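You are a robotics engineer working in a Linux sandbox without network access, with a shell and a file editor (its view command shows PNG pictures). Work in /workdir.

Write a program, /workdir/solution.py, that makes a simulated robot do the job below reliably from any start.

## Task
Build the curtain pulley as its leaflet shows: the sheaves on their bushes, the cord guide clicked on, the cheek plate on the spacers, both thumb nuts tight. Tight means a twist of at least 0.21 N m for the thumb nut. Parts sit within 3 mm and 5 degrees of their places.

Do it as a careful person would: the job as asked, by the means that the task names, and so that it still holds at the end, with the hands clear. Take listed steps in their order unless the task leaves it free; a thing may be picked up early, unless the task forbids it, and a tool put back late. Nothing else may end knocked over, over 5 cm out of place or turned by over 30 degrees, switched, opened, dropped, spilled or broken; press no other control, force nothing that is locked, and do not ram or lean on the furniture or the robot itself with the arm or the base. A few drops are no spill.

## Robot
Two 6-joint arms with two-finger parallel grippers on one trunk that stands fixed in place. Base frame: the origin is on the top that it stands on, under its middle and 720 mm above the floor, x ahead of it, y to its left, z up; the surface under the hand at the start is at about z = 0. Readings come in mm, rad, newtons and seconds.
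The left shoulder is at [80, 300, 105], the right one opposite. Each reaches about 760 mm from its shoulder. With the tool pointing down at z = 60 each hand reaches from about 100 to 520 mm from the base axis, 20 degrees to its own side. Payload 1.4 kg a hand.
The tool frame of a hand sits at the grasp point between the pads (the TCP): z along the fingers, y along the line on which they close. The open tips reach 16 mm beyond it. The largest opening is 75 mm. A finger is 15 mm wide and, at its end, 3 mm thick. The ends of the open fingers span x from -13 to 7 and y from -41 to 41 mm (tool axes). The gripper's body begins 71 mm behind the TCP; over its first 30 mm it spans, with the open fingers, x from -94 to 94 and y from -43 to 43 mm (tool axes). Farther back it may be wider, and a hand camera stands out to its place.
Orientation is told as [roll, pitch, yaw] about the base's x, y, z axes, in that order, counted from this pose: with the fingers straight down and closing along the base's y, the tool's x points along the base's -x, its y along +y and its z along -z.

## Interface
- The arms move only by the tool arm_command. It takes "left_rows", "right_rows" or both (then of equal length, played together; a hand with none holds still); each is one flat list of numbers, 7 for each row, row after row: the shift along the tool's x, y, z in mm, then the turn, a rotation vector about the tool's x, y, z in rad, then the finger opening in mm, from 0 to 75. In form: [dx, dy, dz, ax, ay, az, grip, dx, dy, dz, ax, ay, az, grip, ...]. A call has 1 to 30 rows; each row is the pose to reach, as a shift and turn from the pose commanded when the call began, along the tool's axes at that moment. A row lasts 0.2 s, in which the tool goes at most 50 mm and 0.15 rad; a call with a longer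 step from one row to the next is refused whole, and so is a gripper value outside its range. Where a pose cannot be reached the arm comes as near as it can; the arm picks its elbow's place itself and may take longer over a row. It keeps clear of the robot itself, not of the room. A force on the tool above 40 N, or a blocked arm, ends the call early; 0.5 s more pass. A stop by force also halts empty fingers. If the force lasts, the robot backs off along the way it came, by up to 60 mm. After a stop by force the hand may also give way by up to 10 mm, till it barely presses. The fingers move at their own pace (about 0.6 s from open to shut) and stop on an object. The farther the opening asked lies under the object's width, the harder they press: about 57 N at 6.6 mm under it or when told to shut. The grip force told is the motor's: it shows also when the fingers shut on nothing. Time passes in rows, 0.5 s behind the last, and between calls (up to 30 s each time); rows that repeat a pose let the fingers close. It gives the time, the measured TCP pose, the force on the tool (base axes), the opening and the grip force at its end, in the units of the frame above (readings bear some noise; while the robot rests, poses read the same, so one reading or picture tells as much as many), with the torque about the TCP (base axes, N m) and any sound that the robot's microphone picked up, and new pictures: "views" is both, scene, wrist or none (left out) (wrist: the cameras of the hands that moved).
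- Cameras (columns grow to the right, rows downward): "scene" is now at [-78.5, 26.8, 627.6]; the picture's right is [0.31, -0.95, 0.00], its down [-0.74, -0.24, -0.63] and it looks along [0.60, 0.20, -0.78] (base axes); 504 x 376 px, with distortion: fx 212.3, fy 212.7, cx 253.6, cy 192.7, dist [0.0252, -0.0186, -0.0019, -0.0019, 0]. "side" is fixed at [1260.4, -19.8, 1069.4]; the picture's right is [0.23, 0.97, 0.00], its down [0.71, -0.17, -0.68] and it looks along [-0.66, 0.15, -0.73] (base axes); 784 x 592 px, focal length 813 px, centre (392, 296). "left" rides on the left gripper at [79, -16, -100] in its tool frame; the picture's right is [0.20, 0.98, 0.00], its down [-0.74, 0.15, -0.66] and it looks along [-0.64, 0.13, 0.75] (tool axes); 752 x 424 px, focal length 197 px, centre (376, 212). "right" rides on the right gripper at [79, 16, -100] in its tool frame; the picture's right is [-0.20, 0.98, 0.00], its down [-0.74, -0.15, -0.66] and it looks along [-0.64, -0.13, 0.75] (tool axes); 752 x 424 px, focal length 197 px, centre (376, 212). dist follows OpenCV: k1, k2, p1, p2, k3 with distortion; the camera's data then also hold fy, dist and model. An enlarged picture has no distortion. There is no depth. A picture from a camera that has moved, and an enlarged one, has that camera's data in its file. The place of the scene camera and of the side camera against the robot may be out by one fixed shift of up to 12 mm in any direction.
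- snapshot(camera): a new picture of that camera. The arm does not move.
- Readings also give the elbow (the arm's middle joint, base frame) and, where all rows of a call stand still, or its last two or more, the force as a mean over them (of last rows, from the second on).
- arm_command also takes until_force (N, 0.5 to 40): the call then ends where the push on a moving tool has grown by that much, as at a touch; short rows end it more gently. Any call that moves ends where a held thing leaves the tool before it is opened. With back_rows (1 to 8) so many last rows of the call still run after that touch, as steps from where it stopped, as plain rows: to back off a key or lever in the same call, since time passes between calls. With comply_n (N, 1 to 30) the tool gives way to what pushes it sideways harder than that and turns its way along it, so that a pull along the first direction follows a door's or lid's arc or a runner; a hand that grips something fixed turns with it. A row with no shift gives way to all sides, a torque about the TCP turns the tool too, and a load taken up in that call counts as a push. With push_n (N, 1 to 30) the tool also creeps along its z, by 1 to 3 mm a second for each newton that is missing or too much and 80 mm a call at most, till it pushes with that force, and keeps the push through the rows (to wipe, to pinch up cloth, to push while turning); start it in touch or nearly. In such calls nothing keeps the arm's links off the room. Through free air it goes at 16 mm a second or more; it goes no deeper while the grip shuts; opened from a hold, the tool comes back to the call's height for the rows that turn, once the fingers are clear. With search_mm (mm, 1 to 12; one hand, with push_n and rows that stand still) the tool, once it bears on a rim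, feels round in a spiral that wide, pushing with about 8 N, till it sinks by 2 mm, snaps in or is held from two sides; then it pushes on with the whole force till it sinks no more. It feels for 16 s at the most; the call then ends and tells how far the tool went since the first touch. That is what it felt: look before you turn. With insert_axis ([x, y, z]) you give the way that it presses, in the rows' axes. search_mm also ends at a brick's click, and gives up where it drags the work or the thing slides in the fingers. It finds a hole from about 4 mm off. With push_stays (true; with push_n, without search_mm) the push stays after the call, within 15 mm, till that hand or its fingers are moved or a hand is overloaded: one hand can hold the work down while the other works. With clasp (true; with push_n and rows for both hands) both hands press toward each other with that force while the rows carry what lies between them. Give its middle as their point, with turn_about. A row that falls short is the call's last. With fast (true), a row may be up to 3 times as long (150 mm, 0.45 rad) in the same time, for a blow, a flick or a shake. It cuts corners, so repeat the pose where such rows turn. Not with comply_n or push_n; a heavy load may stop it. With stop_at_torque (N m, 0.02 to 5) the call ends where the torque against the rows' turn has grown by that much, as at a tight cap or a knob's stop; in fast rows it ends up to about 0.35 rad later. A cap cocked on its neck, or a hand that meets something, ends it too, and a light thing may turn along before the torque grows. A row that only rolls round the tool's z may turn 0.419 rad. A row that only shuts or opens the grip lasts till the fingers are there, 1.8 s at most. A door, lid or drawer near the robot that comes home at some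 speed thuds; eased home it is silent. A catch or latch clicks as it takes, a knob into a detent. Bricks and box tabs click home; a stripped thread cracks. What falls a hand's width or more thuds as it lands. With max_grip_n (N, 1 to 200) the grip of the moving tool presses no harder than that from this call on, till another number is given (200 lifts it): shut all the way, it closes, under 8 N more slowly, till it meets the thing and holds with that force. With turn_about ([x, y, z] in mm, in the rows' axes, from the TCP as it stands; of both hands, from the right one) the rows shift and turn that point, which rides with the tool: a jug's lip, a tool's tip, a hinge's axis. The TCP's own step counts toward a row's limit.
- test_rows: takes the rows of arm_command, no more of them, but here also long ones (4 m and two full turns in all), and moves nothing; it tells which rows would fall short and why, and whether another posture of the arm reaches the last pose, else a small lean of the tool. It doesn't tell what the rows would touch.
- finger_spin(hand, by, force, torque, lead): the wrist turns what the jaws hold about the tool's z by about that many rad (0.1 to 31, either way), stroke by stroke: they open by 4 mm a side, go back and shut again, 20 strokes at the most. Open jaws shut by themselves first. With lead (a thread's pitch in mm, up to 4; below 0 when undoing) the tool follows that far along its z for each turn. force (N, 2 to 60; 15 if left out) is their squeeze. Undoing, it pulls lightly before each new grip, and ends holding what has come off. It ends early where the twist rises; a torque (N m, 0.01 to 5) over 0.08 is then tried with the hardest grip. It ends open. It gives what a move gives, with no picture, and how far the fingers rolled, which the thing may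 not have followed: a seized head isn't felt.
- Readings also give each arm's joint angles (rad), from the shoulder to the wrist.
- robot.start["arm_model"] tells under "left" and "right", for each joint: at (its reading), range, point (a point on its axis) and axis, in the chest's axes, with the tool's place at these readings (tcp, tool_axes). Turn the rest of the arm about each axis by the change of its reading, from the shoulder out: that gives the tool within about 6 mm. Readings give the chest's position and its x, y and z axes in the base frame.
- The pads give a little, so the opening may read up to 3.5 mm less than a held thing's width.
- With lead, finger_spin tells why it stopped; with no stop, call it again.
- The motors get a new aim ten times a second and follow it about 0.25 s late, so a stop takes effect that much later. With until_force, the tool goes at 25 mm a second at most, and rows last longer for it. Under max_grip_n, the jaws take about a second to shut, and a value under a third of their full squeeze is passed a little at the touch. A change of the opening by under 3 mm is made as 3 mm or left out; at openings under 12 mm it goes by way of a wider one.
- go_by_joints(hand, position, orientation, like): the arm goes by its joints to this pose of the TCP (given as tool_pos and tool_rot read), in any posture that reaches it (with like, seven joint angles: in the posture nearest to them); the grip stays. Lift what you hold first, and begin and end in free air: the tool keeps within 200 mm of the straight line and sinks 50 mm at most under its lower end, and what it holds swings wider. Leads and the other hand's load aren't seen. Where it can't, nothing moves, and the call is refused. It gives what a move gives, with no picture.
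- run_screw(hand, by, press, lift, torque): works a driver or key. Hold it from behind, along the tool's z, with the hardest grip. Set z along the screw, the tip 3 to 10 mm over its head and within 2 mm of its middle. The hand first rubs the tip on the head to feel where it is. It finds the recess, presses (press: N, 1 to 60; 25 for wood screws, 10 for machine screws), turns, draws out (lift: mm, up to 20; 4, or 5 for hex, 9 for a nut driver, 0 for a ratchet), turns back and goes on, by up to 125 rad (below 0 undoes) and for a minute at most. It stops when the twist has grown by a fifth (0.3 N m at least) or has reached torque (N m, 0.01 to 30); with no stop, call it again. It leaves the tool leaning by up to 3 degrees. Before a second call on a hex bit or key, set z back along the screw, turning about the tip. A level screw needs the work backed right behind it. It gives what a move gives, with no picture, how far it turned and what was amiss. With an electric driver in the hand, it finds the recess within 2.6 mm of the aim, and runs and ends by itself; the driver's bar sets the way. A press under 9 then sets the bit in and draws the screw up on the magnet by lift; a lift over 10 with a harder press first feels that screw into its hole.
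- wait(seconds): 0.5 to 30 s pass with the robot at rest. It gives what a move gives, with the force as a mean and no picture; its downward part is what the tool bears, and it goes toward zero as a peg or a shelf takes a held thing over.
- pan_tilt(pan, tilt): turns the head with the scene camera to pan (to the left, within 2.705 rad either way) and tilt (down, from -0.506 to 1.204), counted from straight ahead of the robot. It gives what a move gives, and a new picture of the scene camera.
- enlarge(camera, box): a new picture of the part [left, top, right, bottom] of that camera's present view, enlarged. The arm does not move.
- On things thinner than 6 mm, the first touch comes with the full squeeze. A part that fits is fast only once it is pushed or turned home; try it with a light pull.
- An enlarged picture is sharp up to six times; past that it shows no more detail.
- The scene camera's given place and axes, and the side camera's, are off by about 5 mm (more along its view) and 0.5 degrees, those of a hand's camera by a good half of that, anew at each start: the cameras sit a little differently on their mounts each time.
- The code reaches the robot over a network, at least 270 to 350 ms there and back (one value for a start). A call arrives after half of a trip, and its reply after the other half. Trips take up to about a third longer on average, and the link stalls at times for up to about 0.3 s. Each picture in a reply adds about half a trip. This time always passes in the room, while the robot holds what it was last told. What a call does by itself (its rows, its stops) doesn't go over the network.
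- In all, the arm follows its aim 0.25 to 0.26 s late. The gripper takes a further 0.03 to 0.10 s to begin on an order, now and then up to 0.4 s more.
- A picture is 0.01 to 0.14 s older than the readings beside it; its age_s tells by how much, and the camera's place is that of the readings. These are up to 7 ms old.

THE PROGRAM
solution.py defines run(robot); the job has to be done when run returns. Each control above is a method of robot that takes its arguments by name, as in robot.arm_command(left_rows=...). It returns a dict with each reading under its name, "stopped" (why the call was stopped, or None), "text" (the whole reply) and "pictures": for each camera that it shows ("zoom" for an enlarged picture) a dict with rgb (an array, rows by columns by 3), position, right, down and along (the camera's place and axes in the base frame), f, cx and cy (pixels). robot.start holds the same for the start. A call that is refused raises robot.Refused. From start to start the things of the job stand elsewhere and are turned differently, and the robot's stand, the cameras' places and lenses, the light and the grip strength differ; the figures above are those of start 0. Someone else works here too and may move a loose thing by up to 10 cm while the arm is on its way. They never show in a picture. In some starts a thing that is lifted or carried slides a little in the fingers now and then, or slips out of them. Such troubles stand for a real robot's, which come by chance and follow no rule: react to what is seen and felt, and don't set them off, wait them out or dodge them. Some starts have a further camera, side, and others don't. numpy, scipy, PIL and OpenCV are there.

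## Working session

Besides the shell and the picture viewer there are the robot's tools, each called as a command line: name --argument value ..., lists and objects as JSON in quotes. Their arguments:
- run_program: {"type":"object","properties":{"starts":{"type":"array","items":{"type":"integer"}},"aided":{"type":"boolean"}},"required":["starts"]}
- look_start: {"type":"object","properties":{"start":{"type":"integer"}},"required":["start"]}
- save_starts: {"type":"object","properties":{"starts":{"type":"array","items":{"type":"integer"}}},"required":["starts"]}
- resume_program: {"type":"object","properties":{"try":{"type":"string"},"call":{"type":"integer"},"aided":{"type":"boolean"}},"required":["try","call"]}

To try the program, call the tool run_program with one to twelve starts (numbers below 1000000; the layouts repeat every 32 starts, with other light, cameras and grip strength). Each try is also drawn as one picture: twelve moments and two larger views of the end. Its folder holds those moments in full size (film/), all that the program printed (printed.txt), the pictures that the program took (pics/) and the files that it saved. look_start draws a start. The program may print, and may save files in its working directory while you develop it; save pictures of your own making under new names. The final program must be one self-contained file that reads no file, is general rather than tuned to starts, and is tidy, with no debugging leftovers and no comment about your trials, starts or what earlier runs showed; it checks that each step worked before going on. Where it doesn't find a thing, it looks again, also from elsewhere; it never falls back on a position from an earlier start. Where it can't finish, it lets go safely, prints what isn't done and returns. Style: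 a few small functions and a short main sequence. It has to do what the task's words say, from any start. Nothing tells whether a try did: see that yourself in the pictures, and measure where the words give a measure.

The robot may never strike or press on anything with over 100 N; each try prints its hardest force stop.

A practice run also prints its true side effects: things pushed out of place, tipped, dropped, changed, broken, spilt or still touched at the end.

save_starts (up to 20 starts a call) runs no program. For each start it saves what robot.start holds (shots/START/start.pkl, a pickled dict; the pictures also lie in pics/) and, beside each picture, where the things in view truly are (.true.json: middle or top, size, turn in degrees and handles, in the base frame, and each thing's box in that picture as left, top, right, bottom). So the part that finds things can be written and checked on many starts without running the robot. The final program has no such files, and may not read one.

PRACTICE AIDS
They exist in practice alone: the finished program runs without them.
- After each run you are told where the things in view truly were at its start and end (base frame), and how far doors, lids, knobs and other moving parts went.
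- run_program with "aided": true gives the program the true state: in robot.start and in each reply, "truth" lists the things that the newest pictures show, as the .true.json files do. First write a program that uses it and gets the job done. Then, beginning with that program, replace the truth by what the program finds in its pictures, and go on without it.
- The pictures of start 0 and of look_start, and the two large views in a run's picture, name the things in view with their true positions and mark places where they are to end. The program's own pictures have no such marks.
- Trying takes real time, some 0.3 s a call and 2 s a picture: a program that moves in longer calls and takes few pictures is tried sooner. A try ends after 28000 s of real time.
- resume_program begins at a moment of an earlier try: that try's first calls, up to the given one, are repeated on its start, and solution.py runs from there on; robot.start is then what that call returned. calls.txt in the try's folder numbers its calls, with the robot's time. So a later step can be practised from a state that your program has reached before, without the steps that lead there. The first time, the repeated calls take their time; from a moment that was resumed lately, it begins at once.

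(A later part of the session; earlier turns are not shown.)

View /workdir/dev/s.png

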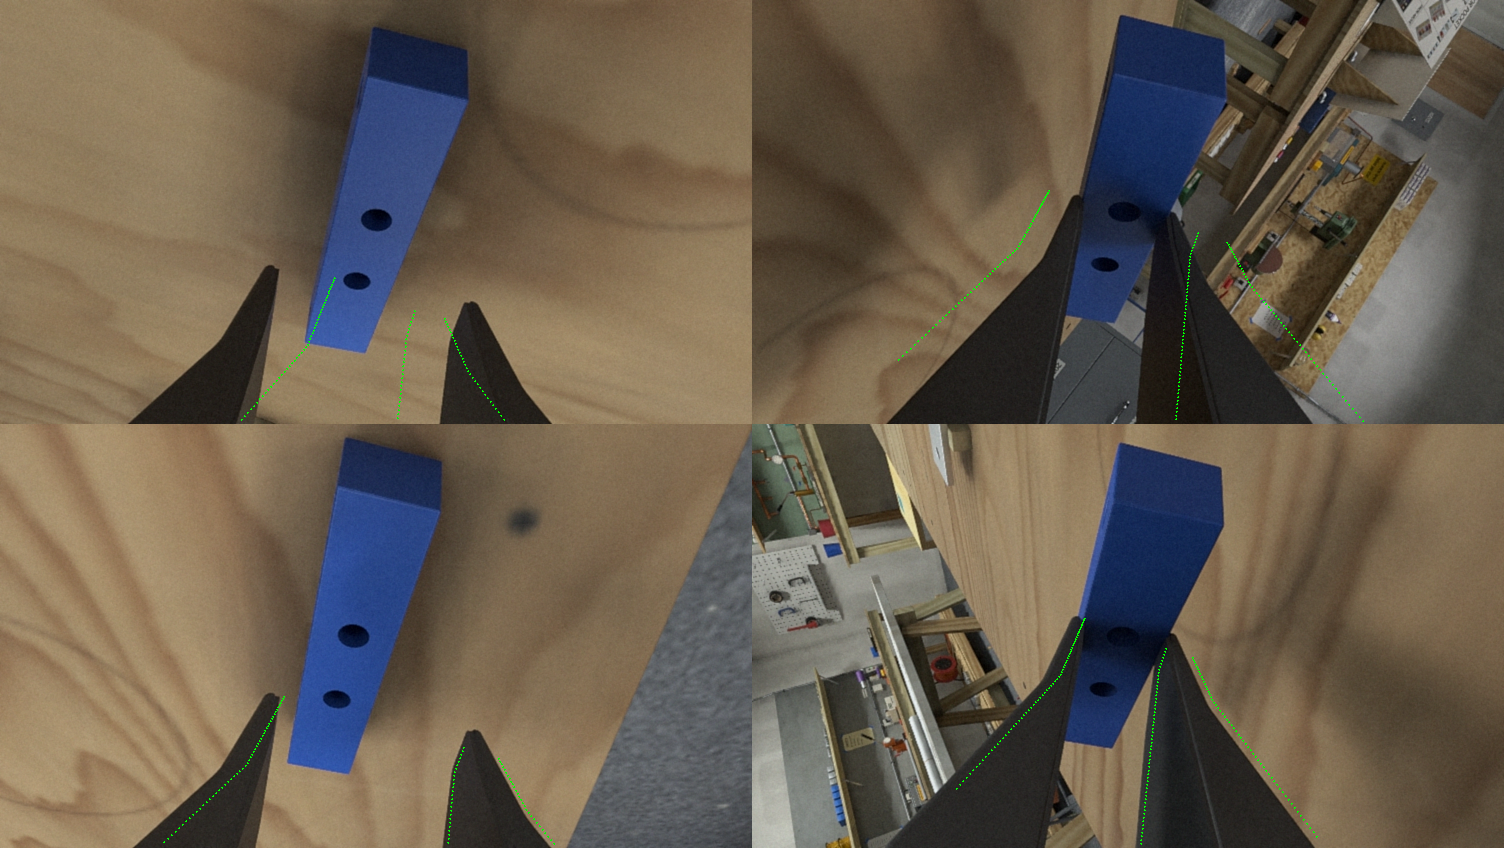

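```bash
cd /workdir; ls; ls src dev; wc -l src/*.py; cat src/h_work.py
```

```text
dev
pics
runs
shots
solution.py
src
src_031
src_033
src_034
src_040
src_051
src_052
src_053
src_059
src_066
src_070
src_072
src_old
start0
dev:
ba.py
build.py
cal1.pkl
cal1.py
cal2.py
cal3.pkl
cal3.py
col.py
ed.py
ends.py
env.py
ff.pkl
ff2.pkl
fing2.py
fing3.py
geo2.py
geo3.py
geo4.py
geo5.py
geo6.py
geo_frame.py
hook.pkl
layouts.png
layouts.py
load.py
mk.sh
mos.py
s.png
s2.png
sheet.py
t63.py
t_9.py
t_body.py
t_bush.py
t_ck.py
t_col.py
t_dist.py
t_end.py
t_err.py
t_fall.py
t_find.py
t_fing.py
t_guide.py
t_guide2.py
t_guide3.py
t_guide4.py
t_hold.py
t_hook.py
t_hook2.py
t_hook3.py
t_k.py
t_kin.py
t_l9.py
t_l9b.py
t_l9c.py
t_l9d.py
t_l9e.py
t_leaf.py
t_leaf2.py
t_leaf3.py
t_leaf4.py
t_lf2.py
t_lf67.py
t_ly.py
t_ly2.py
t_mos.py
t_mount.py
t_nudge.py
t_one.py
t_peek.py
t_pl.py
t_pl2.py
t_pl3.py
t_plan.py
t_probe.py
t_probe2.py
t_probe3.py
t_probe4.py
t_probe5.py
t_probe6.py
t_probe7.py
t_push.py
t_push2.py
t_q2.py
t_r53.py
t_r53b.py
t_reach.py
t_rise.py
t_route.py
t_seated.py
t_steps.py
t_surv.py
t_tmp.py
t_tq.py
t_wo.py
tp.sh
tr.sh
ts.sh

src:
a_base.py
b_kin.py
c_vision.py
d_things.py
e_find.py
f_arm.py
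g_plan.py
h_work.py
i_hands.py
w_main.py
x_collect.py
x_collect2.py
x_collect3.py
x_devarm.py
x_far.py
x_jit.py
x_log.py
x_main1.py
x_main2.py
x_osc.py
x_probe.py
x_stiff.py
x_survey.py
x_t1.py
x_t2.py
x_t3.py
x_t4.py
    65 src/a_base.py
    36 src/b_kin.py
   228 src/c_vision.py
    95 src/d_things.py
   163 src/e_find.py
   146 src/f_arm.py
   252 src/g_plan.py
   203 src/h_work.py
   388 src/i_hands.py
    67 src/w_main.py
    28 src/x_collect.py
    36 src/x_collect2.py
    21 src/x_collect3.py
    44 src/x_devarm.py
    10 src/x_far.py
    22 src/x_jit.py
   133 src/x_log.py
    21 src/x_main1.py
    41 src/x_main2.py
    36 src/x_osc.py
    19 src/x_probe.py
    21 src/x_stiff.py
    21 src/x_survey.py
    38 src/x_t1.py
    26 src/x_t2.py
    28 src/x_t3.py
    23 src/x_t4.py
  2211 total


PARKED = np.array([1.9, 0.15, 0.8, 1.45, 0, 0])
TOP = np.array([(x, y, 10) for x in range(-20, 861, 20) for y in range(-640, 641, 20) if np.hypot(x - 60, abs(y) - 300) < 780])


class Bench:
    """The arms and all that is known of the things round them."""

    def __init__(self, robot):
        self.robot, self.arms = robot, [Arm(robot, name) for name in ("right", "left")]
        self.frame, self.fixtures, self.made_way = None, {MAST: np.eye(4)}, False
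        self.loose, self.seated, self.misses = [], [], []

    def parts(self, *without):
        return ([(thing.kind.shape, thing.T) for thing in self.loose if thing not in without]
                + [(seat.kind.shape, self.frame @ pose(seat.place)) for seat in self.seated])

    def obstacles(self, *without):
        return list(self.fixtures.items()) + [(FRAME, self.frame)] * (self.frame is not None) + self.parts(*without)

    def bodies(self):
        return [link for arm in self.arms for link in arm.body()]

    def missing(self):
        """The kind of each part that is still needed and not known to lie anywhere."""
        kinds = [seat.kind for seat in STEPS if seat not in self.seated]
        for thing in self.loose:
            if thing.kind in kinds:
                kinds.remove(thing.kind)
        return kinds

    def go(self, arm, q, *without):
        stopped = arm.follow(route(arm, q, self.obstacles(*without)), pace=0.65)
        if stopped:
            raise Failure(f"the {arm.name} arm was stopped: {stopped}")

    def park(self, *arms):
        for arm in arms:
            goal = PARKED * (arm.side, 1, 1, 1, 1, 1)
            if np.abs(arm.angles() - goal).max() > 0.15:
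                self.go(arm, goal)

    def travel(self, arm, T, *without):
        self.park(*[other for other in self.arms if other is not arm])
        self.go(arm, arm.solve(T), *without)


def scene_view(bench, pan, places, times):
    lens = View(bench.robot.pan_tilt(pan=pan, tilt=1.0)["pictures"]["scene"])
    return panorama(bench.robot, "scene", lens, places, times)


def look_for_leaflet(bench):
    """The leaflet's pose in a wide view of the scene camera."""
    for pan in (0, -0.4, 0.4):
        leaflet = find_leaflet(scene_view(bench, pan, TOP[:1], 1), bench.bodies())
        if leaflet is not None:
            return leaflet
    raise Failure("the leaflet is not to be seen")


def rise(bench):
    """Find the leaflet, and lift both hands away from it and over its height."""
    bench.fixtures[LEAFLET] = look_for_leaflet(bench)
    for arm in bench.arms:
        path = [arm.angles()]
        while len(path) < 15 and clearance(arm, path[-1], bench.obstacles(), OPEN) < 35:
            steps = [path[-1] + 0.03 * np.r_[unit(np.array(way)), 0, 0, 0] for way in itertools.product((-1, 0, 1), repeat=3)]
            path.append(max(steps, key=lambda q: clearance(arm, q, bench.obstacles(), OPEN)))
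        arm.follow(path)
        bench.go(arm, np.r_[path[-1][0], PARKED[1:]])
    bench.fixtures[BEHIND] = bench.fixtures[LEAFLET]


def take_in(bench, view, others, farthest=np.inf):
    """Add the missing parts that a view shows to the loose ones, the clearest first."""
    masks, others = colour_masks(view), others + [(shape, T) for shape, T in bench.obstacles() if shape is not REST]
    found = [fit for kind in {kind.name: kind for kind in bench.missing()}.values()
             for fit in find_parts(view, masks, kind, bench.frame, others)
             if norm(fit[0].middle - view.camera[:3, 3]) < farthest]
    for thing, _ in sorted(found, key=lambda fit: -fit[1]):
        apart = all(shape.distance(apply(inv(T), [thing.middle]))[0] > 4 for shape, T in bench.parts())
        if apart and thing.kind in bench.missing() and sum(norm(thing.middle - miss) < 8 for miss in bench.misses) < 2:
            bench.loose.append(thing)
            if thing.stance[2, 3] == BATTENS:
                bench.fixtures[REST] = levelled(thing.stance)


def survey(bench):
    """Find the frame and the loose parts with the scene camera. Returns which places of the top it showed."""
    built = functools.reduce(lambda shape, seat: shape.joined(seat.kind.shape, seat.place), bench.seated, FRAME)
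    for pan in (0, 0.4, -0.4):
        view = scene_view(bench, pan, TOP, 5)
        frame = find_frame(view, built, bench.frame)
        if frame is not None:
            break
    else:
        raise Failure("the frame is not to be seen")
    view.camera = shifted(view.camera, -EZ * frame[2, 3])
    if bench.frame is not None and norm(frame[:2, 3] - bench.frame[:2, 3]) > 10:
        for arm in bench.arms:
            arm.errors, arm.doubt = np.zeros(18), DOUBT
    bench.frame, bodies = levelled(frame), bench.bodies()
    leaflet, _ = refine([view], LEAFLET, look_for_leaflet(bench), UPRIGHT, bodies, 20)
    bench.fixtures[LEAFLET] = bench.fixtures[BEHIND] = levelled(leaflet)
    known, bench.loose = bench.loose, []
    hiding = bodies + [(shape, T) for shape, T in bench.obstacles() if shape is not REST]
    take_in(bench, view, bodies)
    for thing in known:
        if thing.kind in bench.missing() and not shows(view, np.array([thing.middle]), hiding)[0]:
            bench.loose.append(thing)
    return shows(view, TOP, hiding)


def lookouts(bench, arm, count):
    """Poses of a hand, high over the top and in free air, each with its joint angles and its camera's view."""
    found, obstacles = [], bench.obstacles()
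    for _ in range(count):
        q = RANDOM.uniform((-1.3, -0.4, 0.9, 0.3, -0.5, -2), (1.3, 1.3, 2.2, 1.45, 0.5, 2))
        T, lens = arm.chain(q)[-1], copy.copy(arm.lens)
        lens.camera = T @ arm.mount
        if 120 < T[2, 3] < 300 and T[2, 2] < -0.6 and clearance(arm, q, obstacles, OPEN) > 35:
            found.append((q, T, lens))
    return found


def explore(bench, shown):
    """Look for missing parts with the hands' cameras, first near a missed one and out of the scene camera's sight."""
    wanted = np.where(shown, 0.1, 1.0) * np.exp(-(norm(TOP - bench.frame[:3, 3]) / 480) ** 6)
    for place in bench.misses[-1:]:
        wanted *= 1 + 20 * (norm(TOP - place) < 130)
    for shape, T in bench.obstacles():
        wanted *= shape.distance(apply(inv(T), TOP)) > 5
    options = []
    for arm in bench.arms:
        for _, T, lens in lookouts(bench, arm, 600):
            near = shows(lens, TOP, [(hand_shape(OPEN), T)] + bench.obstacles()) & (norm(TOP - lens.camera[:3, 3]) < 430)
            options.append((arm, T, near))
    for _ in range(10):
        if not bench.missing():
            break
        arm, T, near = max(options, key=lambda option: wanted @ option[2])
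        arm.grip(OPEN)
        bench.travel(arm, T)
        arm.lens.camera = arm.tool() @ arm.mount
        take_in(bench, panorama(bench.robot, arm.name, arm.lens, TOP[near], 2.5), [arm.hand()], 500)
        wanted[near] *= 0.05


def frame_viewpoints(bench, arm, count):
    """Tool poses, far apart and in a short round, from which the hand's camera sees most of the frame."""
    options = [(q, T) for q, T, lens in lookouts(bench, arm, 12000)
               if np.all(np.abs(lens.project(bench.frame[:3, 3]) - lens.centre + (0, 45)) < (70, 45))
               and norm(lens.camera[:3, 3] - bench.frame[:3, 3]) < 380]
    if len(options) < count:
        raise Failure(f"the {arm.name} hand finds no place to look at the frame from")
    chosen = [min(options, key=lambda option: norm(option[1][:3, 3] - bench.frame[:3, 3]))]
    while len(chosen) < count:
        chosen.append(max(options, key=lambda option: min(norm((option[0] - q) * (2, 1, 1, 1, 1, 0.5)) for q, _ in chosen)))
    return [T for _, T in chosen[:1] + sorted(chosen[1:], key=lambda option: option[0][5])]


def fit_errors(arm, sightings):
    """The arm's errors that best explain where the tool truly was at some joint angles."""
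    spread = np.repeat([0.04, 0.04, 12, 0.015, 0.7, 0.004], 3)

    def misfit(x):
        gaps = [inv(T) @ arm.chain(q, x * spread)[-1] for q, T in sightings]
        return np.concatenate([np.r_[D[:3, 3] / 0.5, turn_of(D) / 0.002] for D in gaps] + [x])

    return least_squares(misfit, arm.errors / spread, loss="soft_l1", f_scale=2).x * spread


def tune(bench, arm):
    """Learn where the camera sits from a look at the fingers, and the arm's errors from looks at the frame."""
    arm.grip(OPEN)
    looks, mounts, sightings = [], [], []
    for T in frame_viewpoints(bench, arm, 6):
        bench.travel(arm, T)
        shape, tool = arm.hand()
        if len(mounts) < 2:
            view = arm.look(apply(tool, (0, 0, -5)), 58)
            seen, score = best_fit(view, shape, [tool], 12, [5, 5, 5, 0.003, 0.003, 0.003], level=False)
            mounts.append((score, inv(seen) @ view.camera))
            arm.mount = max(mounts, key=lambda mount: mount[0])[1]
        looks.append((arm.angles(), arm.look(bench.frame[:3, 3], 135)))
        sightings = []
        for q, view in looks:
            tool = arm.chain(q)[-1]
            view.camera = tool @ arm.mount
            others = [(shape, tool)] + bench.parts()
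            F, score = refine([view], FRAME, bench.frame, LOOSE, others, 6)
            if score < 0.8:
                guesses = [bench.frame @ pose(axes=turn(v)) for v in RANDOM.normal(0, 0.04, (40, 3))]
                F, score = best_fit(view, FRAME, guesses, 70, LOOSE, others, level=False, reach=8, keep=6)
            if score > 0.75:
                sightings.append((q, bench.frame @ inv(F) @ tool))
        arm.errors = fit_errors(arm, sightings)
    if sum(norm(arm.chain(q)[-1][:3, 3] - T[:3, 3]) < 3 for q, T in sightings) < 4:
        arm.errors = np.zeros(18)
        raise Failure(f"the {arm.name} hand's camera did not make out the frame")
    arm.doubt = 0
```

```bash
cd /workdir; cat src/a_base.py src/b_kin.py src/c_vision.py
```

```text
import collections
import contextlib
import copy
import functools
import itertools

import cv2
import numpy as np
from scipy.optimize import least_squares
from scipy.spatial import ConvexHull
from scipy.spatial.transform import Rotation

EX, EY, EZ = np.eye(3)
DOWN = np.diag([-1.0, 1.0, -1.0])
RANDOM = np.random.default_rng(0)


def turn(vector):
    return cv2.Rodrigues(np.asarray(vector, float))[0]


def turn_of(matrix):
    return Rotation.from_matrix(matrix[:3, :3]).as_rotvec()


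def pose(place=(0, 0, 0), axes=np.eye(3)):
    T = np.eye(4)
    T[:3, :3], T[:3, 3] = axes, place
    return T


def inv(T):
    return pose(-T[:3, :3].T @ T[:3, 3], T[:3, :3].T)


def apply(T, points):
    return np.asarray(points, float) @ T[:3, :3].T + T[:3, 3]


def shifted(T, shift):
    return pose(T[:3, 3] + shift, T[:3, :3])


def norm(v):
    return np.linalg.norm(v, axis=-1)


def unit(v):
    return v / np.maximum(norm(v), 1e-9)[..., None]


def blend(A, B, s):
    return pose(A[:3, 3] + s * (B[:3, 3] - A[:3, 3]), A[:3, :3] @ turn(s * turn_of(inv(A) @ B)))


def yawed(angle, place=(0, 0, 0)):
    return pose(place, turn(EZ * angle))


def heading(T):
    return np.arctan2(T[1, 0], T[0, 0])


def levelled(T, z=0):
    return yawed(heading(T), (*T[:2, 3], z))


SHOULDER, UPPER, FORE, FORE_BEND, WRIST, HAND, CRANK = (20.0, 105.0), 264.0, 252.2, 0.240, 73.9, 166.4, 44.2
LIMITS = np.array([[-2.5, 2.5], [-1.53, 2.05], [0.3, 3.05], [-1.53, 1.53], [-1.53, 1.53], [-2.05, 2.05]])
AXES, STIFFNESS = (EZ, EY, EY, EY, EX, EZ), np.array([80, 80, 80, 20, 20, 20]) * 1000.0


def links(side, q):
    """Poses of the six links and, last, of the tool, for joint angles in this program's own convention."""
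    steps = [((60, 300 * side, 0), EZ * q[0]), ((SHOULDER[0], 0, SHOULDER[1]), EY * q[1]),
             ((0, 0, UPPER), EY * (q[2] - FORE_BEND)), ((0, 0, FORE), EY * (q[3] + FORE_BEND)),
             ((0, 0, WRIST), EX * q[4]), ((0, 0, 0), EZ * q[5]), ((CRANK, 0, HAND), (0, 0, 0))]
    chain = [np.eye(4)]
    for place, vector in steps:
        chain.append(chain[-1] @ pose(place, turn(vector)))
    return chain[1:]


def joints(side, T):
    """Joint angles that put the tool at T; beyond the arm's length, those of the stretched arm."""
    w = apply(T, (-CRANK, 0, -HAND)) - (60, 300 * side, 0)
    yaw = np.arctan2(w[1], w[0])
    R = turn(-EZ * yaw) @ T[:3, :3]
    pitch, lean = np.arctan2(R[0, 2], R[2, 2]) % (2 * np.pi), -np.arcsin(np.clip(R[1, 2], -1, 1))
    roll = np.arctan2(R[1, 0], R[1, 1])
    x, z = np.hypot(w[0], w[1]) - SHOULDER[0] - WRIST * np.sin(pitch), w[2] - SHOULDER[1] - WRIST * np.cos(pitch)
    cosine = (x * x + z * z - UPPER ** 2 - FORE ** 2) / (2 * UPPER * FORE)
    bend = np.arccos(np.clip(cosine, -1, 1))
    shoulder = np.arctan2(x, z) - np.arctan2(FORE * np.sin(bend), UPPER + FORE * np.cos(bend))
    return np.array([yaw, shoulder, bend + FORE_BEND, pitch - shoulder - bend - FORE_BEND, lean, roll])


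def give(side, q, force):
    """How far the soft joints have to be told beyond q for the tool to push with a force."""
    *chain, tool = links(side, q)
    return np.array([L[:3, :3] @ axis @ np.cross(tool[:3, 3] - L[:3, 3], force) for L, axis in zip(chain, AXES)]) / STIFFNESS


class Shape:
    """A rigid thing: turned bodies along its z, boxes, drawn lines such as rims, and rods and hulls without edges."""

    def __init__(self, turned=(), boxes=(), lines=(), rods=(), hulls=(), step=1.5):
        self.rods, self.sides, lines = list(rods), [], list(lines)
        hulls = list(hulls) + [corners(*box) for box in boxes]
        self.hulls = [np.unique(ConvexHull(hull).equations.round(6), axis=0) for hull in hulls]
        for (x, y), profile in turned:
            lines += [circle((x, y, z), r) for r, z in profile]
            for (r0, z0), (r1, z1) in zip(profile, profile[1:]):
                if z1 > z0:
                    self.rods.append((x, y, min(r0, r1), z0, z1))
                if z1 > z0 and r0 == r1:
                    self.sides += [(x, y, z, r0) for z in np.arange(z0 + step / 2, z1, step)]
        for (x0, y0, z0), (x1, y1, z1) in boxes:
            ring = [(x0, y0), (x1, y0), (x1, y1), (x0, y1), (x0, y0)]
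            lines += [[(x, y, z) for x, y in ring] for z in (z0, z1)]
            lines += [[(x, y, z0), (x, y, z1)] for x, y in ring[:4]]
        points, ways = [], []
        for line in lines:
            for a, b in zip(np.array(line, float), np.array(line, float)[1:]):
                n = int(norm(b - a) / (2 * step)) + 1
                points += [a + (b - a) * (k + 0.5) / n for k in range(n)]
                ways += [unit(b - a)] * n
        self.points, self.ways, self.sides = np.reshape(points, (-1, 3)), np.reshape(ways, (-1, 3)), np.reshape(self.sides, (-1, 4))
        self.radius = max(norm(p) for p in itertools.chain(points, *hulls, [(x, y, z) for x, y, _, _, z in self.rods]))

    def joined(self, other, place):
        """This shape with another one that is set at a place on it."""
        both, (x, y, z) = copy.copy(self), place
        both.points, both.ways = np.vstack([self.points, other.points + place]), np.vstack([self.ways, other.ways])
        both.sides = np.vstack([self.sides, other.sides + (x, y, z, 0)])
        both.rods = self.rods + [np.add(rod, (x, y, 0, z, z)) for rod in other.rods]
        both.hulls = self.hulls + [faces @ inv(pose(place)) for faces in other.hulls]
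        return both

    def edges(self, eye):
        """Points and directions of all edges, with the limbs of the round bodies as seen from eye."""
        toward = eye[:2] - self.sides[:, :2]
        angle, spread = np.arctan2(toward[:, 1], toward[:, 0]), np.arccos(np.minimum(self.sides[:, 3] / norm(toward), 1))
        limbs = [self.sides[:, :3] + self.sides[:, 3:] * np.c_[np.cos(a), np.sin(a), 0 * a]
                 for a in (angle + spread, angle - spread)]
        return np.vstack([self.points] + limbs), np.vstack([self.ways, np.tile(EZ, (2 * len(angle), 1))])

    def hides(self, points, eye, grow=-0.12):
        """Which points lie behind or within this shape, seen from eye."""
        ray = eye - points
        ray[np.abs(ray) < 1e-6] = 1e-6
        hidden = np.zeros(len(points), bool)
        for faces in self.hulls:
            rate = ray @ faces[:, :3].T + 1e-9
            cut = (grow - points @ faces[:, :3].T - faces[:, 3]) / rate
            hidden |= np.where(rate < 0, cut, 0).max(1, initial=0) < np.where(rate > 0, cut, 1).min(1, initial=1)
        flat = (ray[:, :2] ** 2).sum(1)
        for x, y, r, z0, z1 in self.rods:
            a, b = (z0 - grow - points[:, 2]) / ray[:, 2], (z1 + grow - points[:, 2]) / ray[:, 2]
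            first, last = np.maximum(np.minimum(a, b), 0), np.minimum(np.maximum(a, b), 1)
            off = points[:, :2] - (x, y)
            nearest = np.clip(-(off * ray[:, :2]).sum(1) / flat, first, last)
            hidden |= (first < last) & (norm(off + nearest[:, None] * ray[:, :2]) < r + grow)
        return hidden

    def distance(self, points):
        """How far each point lies outside this shape, at least."""
        x, y, r, z0, z1 = np.reshape(self.rods, (-1, 5, 1)).transpose(1, 0, 2)
        rods = np.maximum(np.hypot(points[:, 0] - x, points[:, 1] - y) - r, np.maximum(z0 - points[:, 2], points[:, 2] - z1))
        return np.vstack([rods] + [(points @ faces[:, :3].T + faces[:, 3]).max(1) for faces in self.hulls]).min(0)


def corners(low, high):
    return list(itertools.product(*zip(low, high)))


def circle(centre, radius, u=EX, v=EY):
    n = int(np.clip(radius * 4, 24, 80))
    angle = np.linspace(0, 2 * np.pi, n + 1)[:, None]
    return np.array(centre) + (u * np.cos(angle) + v * np.sin(angle)) * radius / np.cos(np.pi / n)


class View:
    """A picture without distortion and the pose of its camera."""

    def __init__(self, picture, camera=None):
        self.rgb, self.f, self.centre = picture["rgb"], picture["f"], np.array([picture["cx"], picture["cy"]]) - 0.5
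        self.told = pose(picture["position"], np.c_[picture["right"], picture["down"], picture["along"]])
        self.camera = self.told if camera is None else camera
        self.image = cv2.GaussianBlur(np.sqrt(self.rgb.astype(np.float32) + 8) * 22, (0, 0), 0.7)
        self.size = np.array(self.rgb.shape[1::-1])

    def around(self, place, radius):
        """The part of the picture that shows a ball around a place."""
        middle, half = self.project(place), radius * self.f / max(apply(inv(self.camera), place)[2], 20) * 1.3 + 12
        low = np.clip(middle - half, 0, self.size - 24).astype(int)
        high = np.clip(middle + half, low + 24, self.size).astype(int)
        part = copy.copy(self)
        part.rgb, part.image = self.rgb[low[1]:high[1], low[0]:high[0]], self.image[low[1]:high[1], low[0]:high[0]]
        part.centre, part.size = self.centre - low, high - low
        return part

    def project(self, points):
        p = apply(inv(self.camera), points)
        return p[..., :2] / np.maximum(p[..., 2:], 1e-3) * self.f + self.centre

    def ray(self, pixels):
        p = (np.asarray(pixels, float) - self.centre) / self.f
        return np.concatenate([p, np.ones_like(p[..., :1])], -1) @ self.camera[:3, :3].T

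    def on_level(self, pixels, z):
        ray = self.ray(pixels)
        return self.camera[:3, 3] + ray * (z - self.camera[2, 3]) / ray[..., 2:]

    def within(self, pixels, border=2):
        return np.all((pixels > border) & (pixels < self.size - 1 - border), -1)

    def sample(self, pixels, image=None):
        p = np.asarray(pixels, np.float32).reshape(len(pixels), -1, 2)
        values = cv2.remap(self.image if image is None else image, p, None, cv2.INTER_LINEAR, None, cv2.BORDER_REPLICATE)
        return values.reshape(np.shape(pixels)[:-1] + (-1,))

    def outline(self, shape, T, others=()):
        """The edge points of a shape at T that this view shows: their places, pixels and normals in the picture."""
        eye = self.camera[:3, 3]
        points, ways = shape.edges(apply(inv(T), eye))
        seen = ~shape.hides(points, apply(inv(T), eye))
        points, ways = apply(T, points[seen]), ways[seen] @ T[:3, :3].T
        seen = self.within(self.project(points))
        for other, U in others:
            seen &= ~other.hides(apply(inv(U), points), apply(inv(U), eye), 0.3)
        pixels = self.project(points[seen])
        way = unit(self.project(points[seen] + 0.1 * ways[seen]) - pixels)
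        return points[seen], pixels, np.c_[-way[:, 1], way[:, 0]]

    def edge_offsets(self, pixels, normals, reach):
        """How far along each normal the likeliest edge lies, and how clear it is from 0 to 1."""
        step = max(0.5, reach / 16)
        offsets = np.arange(-reach - 2 * step, reach + 2.1 * step, step)
        line = pixels[:, None] + offsets[:, None] * normals[:, None]
        way = np.c_[normals[:, 1], -normals[:, 0]][:, None]
        profile = sum(self.sample(line + s * way) for s in (-1.5, 0, 1.5)) / 3
        slope = norm(profile[:, 2:] - profile[:, :-2]) / (2 * step) / np.sqrt(3)
        before, here, after = slope[:, :-2], slope[:, 1:-1], slope[:, 2:]
        clear = here / (here + 6) * (here >= before) * (here > after)
        k = np.argmax(clear * np.exp(-0.7 * (offsets[2:-2] / reach) ** 2), 1)
        before, here, after, clear = (a[np.arange(len(k)), k] for a in (before, here, after, clear))
        between = 0.5 * (before - after) / np.minimum(before - 2 * here + after, -1e-6)
        return offsets[2:-2][k] + np.clip(between, -1, 1) * step, clear


def refine(views, shape, T, spread, others=(), reach=4.0, axes=np.eye(3)):
    """Fit a shape to the edges in the views. Returns its pose and the share of its outline that lies on edges.

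    spread: how far the pose may lie from T, as three shifts and three turns in the given axes.
    """
    prior, scaled = T, np.kron(np.eye(2), T[:3, :3].T @ axes) / spread
    stiff = scaled @ scaled.T
    for shrink in (1, 1, 0.6, 0.35, 0.2, 0.1, 0, 0):
        rows, gaps, weights, widths = [], [], [], []
        for view in views:
            points, pixels, normals = view.outline(shape, T, others)
            if len(points) < 8:
                continue
            scale = view.f / norm(points - view.camera[:3, 3]).mean()
            width = max(2.0, reach * shrink * scale)
            gap, clear = view.edge_offsets(pixels, normals, width)
            slope = np.stack([((view.project(points + 0.01 * axis) - pixels) * normals).sum(1) * 100
                              for axis in T[:3, :3].T], 1)
            rows.append(np.c_[slope, np.cross(apply(inv(T), points), slope)])
            gaps.append(gap)
            weights.append(clear)
            widths.append(np.full(len(gap), width))
        if not rows:
            return T, 0.0
        J, gap, clear, width = (np.concatenate(a) for a in (rows, gaps, weights, widths))
        back = inv(T) @ prior
        change = np.zeros(6)
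        for narrow in (0.6, 0.4, 0.3, 0.3):
            weight = clear ** 2 / (1 + ((gap - J @ change) / (narrow * width)) ** 2) ** 2 / (0.5 * width) ** 2
            pull = J.T @ (gap * weight) + stiff @ np.r_[back[:3, 3], turn_of(back)]
            change = np.linalg.solve(J.T @ (J * weight[:, None]) + stiff, pull)
        T = T @ pose(change[:3], turn(change[3:]))
    return T, float(np.mean((np.abs(gap - J @ change) < 1.2) * np.minimum(clear * 2, 1)))


def edge_maps(view, shrink):
    """How clear an edge is at each place of the shrunken picture, for each of twelve directions of its normal."""
    small = cv2.GaussianBlur(cv2.resize(view.image, None, fx=1 / shrink, fy=1 / shrink, interpolation=cv2.INTER_AREA), (0, 0), 0.6)
    gx, gy = cv2.Sobel(small, -1, 1, 0) / 8, cv2.Sobel(small, -1, 0, 1) / 8
    xx, yy, xy = (gx * gx).mean(2), (gy * gy).mean(2), (gx * gy).mean(2)
    strength, angle = np.sqrt(xx + yy), 0.5 * np.arctan2(2 * xy, xx - yy)
    maps = []
    for k in range(12):
        clear = strength / (strength + 8) * np.cos(angle - k * np.pi / 12) ** 8
        maps.append(cv2.GaussianBlur(clear - cv2.blur(clear, (7, 7)) * 0.7, (0, 0), 0.7).astype(np.float32))
    return maps


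def seek(view, shape, guesses, radius, others=(), level=False, keep=3):
    """The poses, best first, at which a shape's outline matches the picture within radius of the guesses.

    The shape is shifted across the line of sight, or with level, at its height.
    """
    eye, start = view.camera[:3, 3], guesses[0][:3, 3]
    scale = view.f / max(apply(inv(view.camera), start)[2], 20)
    extent = np.ptp(shape.points, axis=0).max()
    shrink = max(1.0, scale * max(0.6, extent / 150))
    maps, reach = edge_maps(view, shrink), int(radius * scale / shrink) + 1
    maps = [np.pad(m, reach + 1) for m in maps]
    falloff = 1 - 0.25 * (np.mgrid[-reach:reach + 1, -reach:reach + 1] ** 2).sum(0) / reach ** 2
    found = []
    for T in guesses:
        _, pixels, normals = view.outline(shape, T, others)
        if len(pixels) < 12:
            continue
        every = len(pixels) // 250 + 1
        cells = np.rint((pixels[::every] + 0.5) / shrink - 0.5).astype(int) + 1
        kinds = np.rint(np.arctan2(normals[::every, 1], normals[::every, 0]) * 12 / np.pi).astype(int) % 12
        score = sum(maps[k][v:v + 2 * reach + 1, u:u + 2 * reach + 1] for k, (u, v) in zip(kinds, cells))
        score = score * falloff / len(cells)
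        for _ in range(keep):
            v, u = np.unravel_index(np.argmax(score), score.shape)
            middle = apply(T, shape.points.mean(0))
            pixel = view.project(middle) + (np.array([u, v]) - reach) * shrink
            place = view.on_level(pixel, middle[2]) if level else eye + unit(view.ray(pixel)) * norm(middle - eye)
            found.append((score[v, u], shifted(T, place - middle)))
            score[max(v - 3, 0):v + 4, max(u - 3, 0):u + 4] = -1
    return [T for _, T in sorted(found, key=lambda f: -f[0])[:keep]]
```

```bash
cd /workdir; cat src/f_arm.py; cat dev/t_mount.py; cat dev/env.py
```

```text
OPEN = 75.0
STRETCHED = 0.9  # an elbow that is straighter than this sets the hand down poorly
DOUBT = 20.0  # mm of extra room that an arm keeps until its errors are known
FINGER = np.array([(-62, -61, 28), (-12.9, -26.5, 7.8), (15.2, -7.7, 3.1)])  # z, back edge's x and thickness
FOOT = Shape(rods=[(0, 0, 45, 0, 120)])
ARM_BALLS = ([(1, 0, 0, z, 48) for z in np.linspace(40, UPPER, 6)]
             + [(2, -58 * s, 0, FORE - 238 * s, 46) for s in np.linspace(0, 1, 7)]
             + [(3, 0, 0, 70, 40), (3, -45, 0, 70, 40), (5, 0, 0, 35, 37), (5, 0, 0, 62, 37)]
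             + [(6, x, y, -84, 20) for x in (-78, -55, -32, -10) for y in (-28, 0, 28)]
             + [(6, -89, y, -72, 6) for y in (-39, 0, 39)])


@functools.lru_cache(None)
def hand_shape(gap):
    """The gripper at an opening, in the tool's frame."""
    lines, hulls = [], [corners((-94, -45, -130), (6, 45, -62))]
    for flip in ((1, 1, 1), (1, -1, 1)):
        slices = [corners((back, 0, z), (5.6, thickness, z)) for z, back, thickness in FINGER]
        edges = [(5.2, 3.2, 14.4), (5.7, 7.75, -12.9), (5.9, 22.9, -49)], [(5.2, 0.2, 15.3), (-7.7, 0, 14), (-46, 0, -41)]
        lines += [(edge + EY * gap / 2) * flip for edge in edges]
        hulls += [(a + b + EY * gap / 2) * flip for a, b in zip(slices, slices[1:])]
    return Shape(lines=lines, hulls=hulls, step=0.5)


@functools.lru_cache(None)
def body_balls(side, gap):
    """Balls that fill an arm, each as its link, its place on that link and its radius."""
    balls = ARM_BALLS + [(6, 79 - 16 * k, (3 * k - 16) * side, -100 - 5 * k, 10 if k else 15) for k in range(5)]
    for z in (13.7, 10, 5, -1, -8, -16, -26, -38, -52):
        back, r = np.interp(z, FINGER[:, 0], FINGER[:, 1]), np.interp(z, FINGER[:, 0], FINGER[:, 2]) / 2
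        balls += [(6, x, s * (gap / 2 + r), z, r) for s in (-1, 1) for x in np.linspace(back + r, 5.6 - r, 4)]
    return np.array(balls)


@functools.lru_cache(None)
def link_shape(side, link):
    """A rough hull round one link of an arm."""
    balls = body_balls(side, OPEN) * (1, 1, 1, 1, 0.7)
    return Shape(hulls=[[p for _, *middle, r in balls[balls[:, 0] == link] for p in corners(middle - r, middle + r)]])


class Arm:
    """An arm with its hand camera. Poses are true ones: errors holds how they differ from the readings."""

    def __init__(self, robot, name):
        self.robot, self.name, self.side = robot, name, 1 if name == "left" else -1
        self.reply, self.lens = robot.start, View(robot.start["pictures"][name])
        self.told_mount = self.mount = inv(self.reading()) @ self.lens.told
        self.errors, self.doubt, self.troubles = np.zeros(18), DOUBT, []
        self.aim, self.gap, self.load, self.heard = self.reading(), OPEN, None, ""

    def value(self, name):
        return np.array(self.reply[f"{self.name}_{name}"])

    def reading(self):
        return pose(self.value("tool_pos"), Rotation.from_euler("xyz", self.value("tool_rot")).as_matrix() @ DOWN)

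    def angles(self):
        return joints(self.side, self.reading())

    def offsets(self, errors):
        """The errors as joint offsets, a move of the arm's foot and a move of the tool."""
        foot = pose((60, 300 * self.side, 0))
        return (errors[:6], foot @ pose(errors[6:9], turn(errors[9:12])) @ inv(foot),
                pose(errors[12:15], turn(errors[15:])))

    def chain(self, q, errors=None):
        bias, foot, tip = self.offsets(self.errors if errors is None else errors)
        chain = foot @ np.array(links(self.side, q + bias))
        chain[-1] = chain[-1] @ tip
        return chain

    def tool(self):
        return self.chain(self.angles())[-1]

    def solve(self, T):
        bias, foot, tip = self.offsets(self.errors)
        return joints(self.side, inv(foot) @ T @ inv(tip)) - bias

    def follow(self, path, pace=1.0, touching=False, **options):
        """Go through a list of joint angles, by straight lines of the tool. Returns why the arm stopped, if it did.

        The way is counted from where the tool is, or with touching, from where it was last told to be, so that the
        soft arm pushes by as much as the goal lies beyond what it touches.
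        """
        poses = [self.aim if touching else self.reading()]
        for q in path:
            A, B = poses[-1], links(self.side, q)[-1]
            count = int(max(norm(B[:3, 3] - A[:3, 3]) / 45, norm(turn_of(inv(A) @ B)) / 0.135) / pace) + 1
            poses += [blend(A, B, (k + 1) / count) for k in range(count)]
        for first in range(1, len(poses), 30):
            steps = [inv(poses[first - 1]) @ T for T in poses[first:first + 30]]
            rows = [float(x) for D in steps for x in (*D[:3, 3], *turn_of(D), self.gap)]
            self.reply = self.robot.arm_command(**{f"{self.name}_rows": rows}, **options)
            self.heard += self.reply["text"]
            if self.reply["stopped"]:
                self.aim = self.reading()
                return self.reply["stopped"]
        self.aim = poses[-1]
        return None

    def push(self, *poses, force=0, pace=0.1, **options):
        """Go through poses in touch with something, and bear down with a force besides: one for all, or one for each."""
        path = zip(map(self.solve, poses), np.broadcast_to(force, len(poses)))
        return self.follow([q + give(self.side, q, -EZ * newtons) for q, newtons in path], pace, True, **options)

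    def is_stretched(self, T):
        return self.solve(T)[2] < STRETCHED

    def move(self, T, within=None, **options):
        """Move straight to a pose; with within, go on correcting until the tool is that near, or far out, nearly so.

        A stretched arm overshoots, so over a short way it is told only a share of what is left.
        """
        stretched, coarse = self.is_stretched(T), np.interp(self.solve(T)[2], (0.45, 0.8, 1.3), (4, 1.8, 1))
        for _ in range(8 if stretched else 4):
            share = 0.55 if stretched and norm(self.tool()[:3, 3] - T[:3, 3]) < 25 else 1
            stopped = self.follow([self.solve(blend(self.tool(), T, share))], **options)
            if stopped or within is None or norm(self.tool()[:3, 3] - T[:3, 3]) < within * coarse:
                break
        return stopped

    def grip(self, gap):
        self.gap = float(min(gap, OPEN))
        self.follow([joints(self.side, self.aim)] * 2, touching=True)
        return self.value("finger_gap")

    def hand(self):
        """The gripper's shape and pose as it hides things."""
        return hand_shape(round(float(self.value("finger_gap")), 1)), self.tool()

    def body(self):
        """The shapes and poses of the whole arm as it hides things."""
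        chain = self.chain(self.angles())
        return [(FOOT, chain[0])] + [(link_shape(self.side, link), chain[link]) for link in (1, 2, 3, 5, 6)]

    def look(self, place, radius):
        """An enlarged view from the hand's camera of a ball around a place."""
        self.lens.camera = self.tool() @ self.mount
        reach = radius * self.lens.f / norm(place - self.lens.camera[:3, 3])
        half = self.lens.size / 2 * np.clip(reach * 2 / self.lens.size[1], 1 / 6, 1)
        middle = np.clip(self.lens.project(place), half, self.lens.size - half)
        box = [int(a) for a in (*(middle - half), *(middle + half))]
        return View(self.robot.enlarge(camera=self.name, box=box)["pictures"]["zoom"], self.lens.camera)
from env import *
R='/workdir/runs/072_start287'
b=load_ck(glob.glob(R+'/ck_371*')[0]); arm=b.arms[1]
Z=[z for z in zooms(R,400) if z[1][1]>250 and z[1][2]<170]; print([(n,[int(a) for a in p]) for n,p,f in Z][:12])
ims=[]
for (n,p,f),gap in zip(Z[:4],(16.9,39.8,40,20.8)):
    v=put(arm,pic(R+'/pics/%d_zoom.png'%n),gap); ims.append(draw(v,[arm.hand()]))
sheet(ims,'s.png',2,752)
import pickle, sys, glob, json, os
for _f in sorted(glob.glob('/workdir/src/[a-w]_*.py')): exec(compile(open(_f).read(),_f,'exec'))
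np.set_printoptions(precision=3,suppress=True,linewidth=160)
def readT(s,h): return pose(s[h+'_tool_pos'],Rotation.from_euler('xyz',s[h+'_tool_rot']).as_matrix()@DOWN)
from sheet import sheet
def draw(v,items,others=(),k=1,crop=None):
    im=cv2.resize(v.rgb[:,:,::-1].copy(),None,fx=k,fy=k,interpolation=cv2.INTER_CUBIC); allp=[]
    for sh,T in items:
        _,px,_=v.outline(sh,T,others); allp.append(px)
        for u in px: cv2.circle(im,(int(round(((u[0]+.5)*k-.5)*4)),int(round(((u[1]+.5)*k-.5)*4))),2,(0,255,0),-1,cv2.LINE_8,2)
    if crop:
        p=np.vstack(allp)*k
        if len(p):
            c=((p.min(0)+p.max(0))/2).astype(int); h=int(max(p.max(0)-p.min(0))/2*crop)+5
            im=cv2.copyMakeBorder(im,h,h,h,h,0)[c[1]:c[1]+2*h,c[0]:c[0]+2*h]
    return im
TRUE = {'bronze bush':BUSH,'red sheave wheel':RED,'white sheave wheel':WHITE,'spacer sleeve':SPACER,'cord guide':GUIDE,'cheek plate':PLATE,'thumb nut':NUT}
_s=open('/workdir/src/x_log.py').read(); exec(_s[_s.index('def true_bench'):_s.index('import io, base64')])
class Fake:
    def __init__(s,i):
        from load import start
        s.start=start(i)
def bench_of(i):
    from load import truth
    b=Bench(Fake(i)); true_bench(b,truth(i)); return b
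def load_ck(f):
    g=globals(); cwd=os.getcwd(); g['CLOCK']=[0]
    if 'restore' not in g: exec(_s[_s.index('import io, base64'):_s.index('def tell')],g)
    class R: pass
    return restore(R(),open(f).read())
def pic(f):
    j=json.load(open(f.replace('.png','.json'))); j={k:np.array(v) if isinstance(v,list) else v for k,v in j.items()}
    return dict(j,rgb=cv2.imread(f)[:,:,::-1].copy())
def put(arm,p,gap):
    """set the arm's readings to those of a picture; returns the View with the true camera"""
    v=View(p); R=v.told@inv(arm.told_mount); arm.reply=dict(arm.reply)
    arm.reply[arm.name+'_tool_pos']=R[:3,3]; arm.reply[arm.name+'_tool_rot']=Rotation.from_matrix(R[:3,:3]@DOWN.T).as_euler('xyz'); arm.reply[arm.name+'_finger_gap']=gap
    v.camera=arm.tool()@arm.mount; return v
def zooms(run,first=0):
    out=[]
    for f in sorted(glob.glob(run+'/pics/*_zoom.json'),key=lambda f:int(f.split('/')[-1].split('_')[0])):
        j=json.load(open(f)); n=int(f.split('/')[-1].split('_')[0])
        if n>=first and j['position'][2]<450: out.append((n,j['position'],round(j['f'])))
    return out
```

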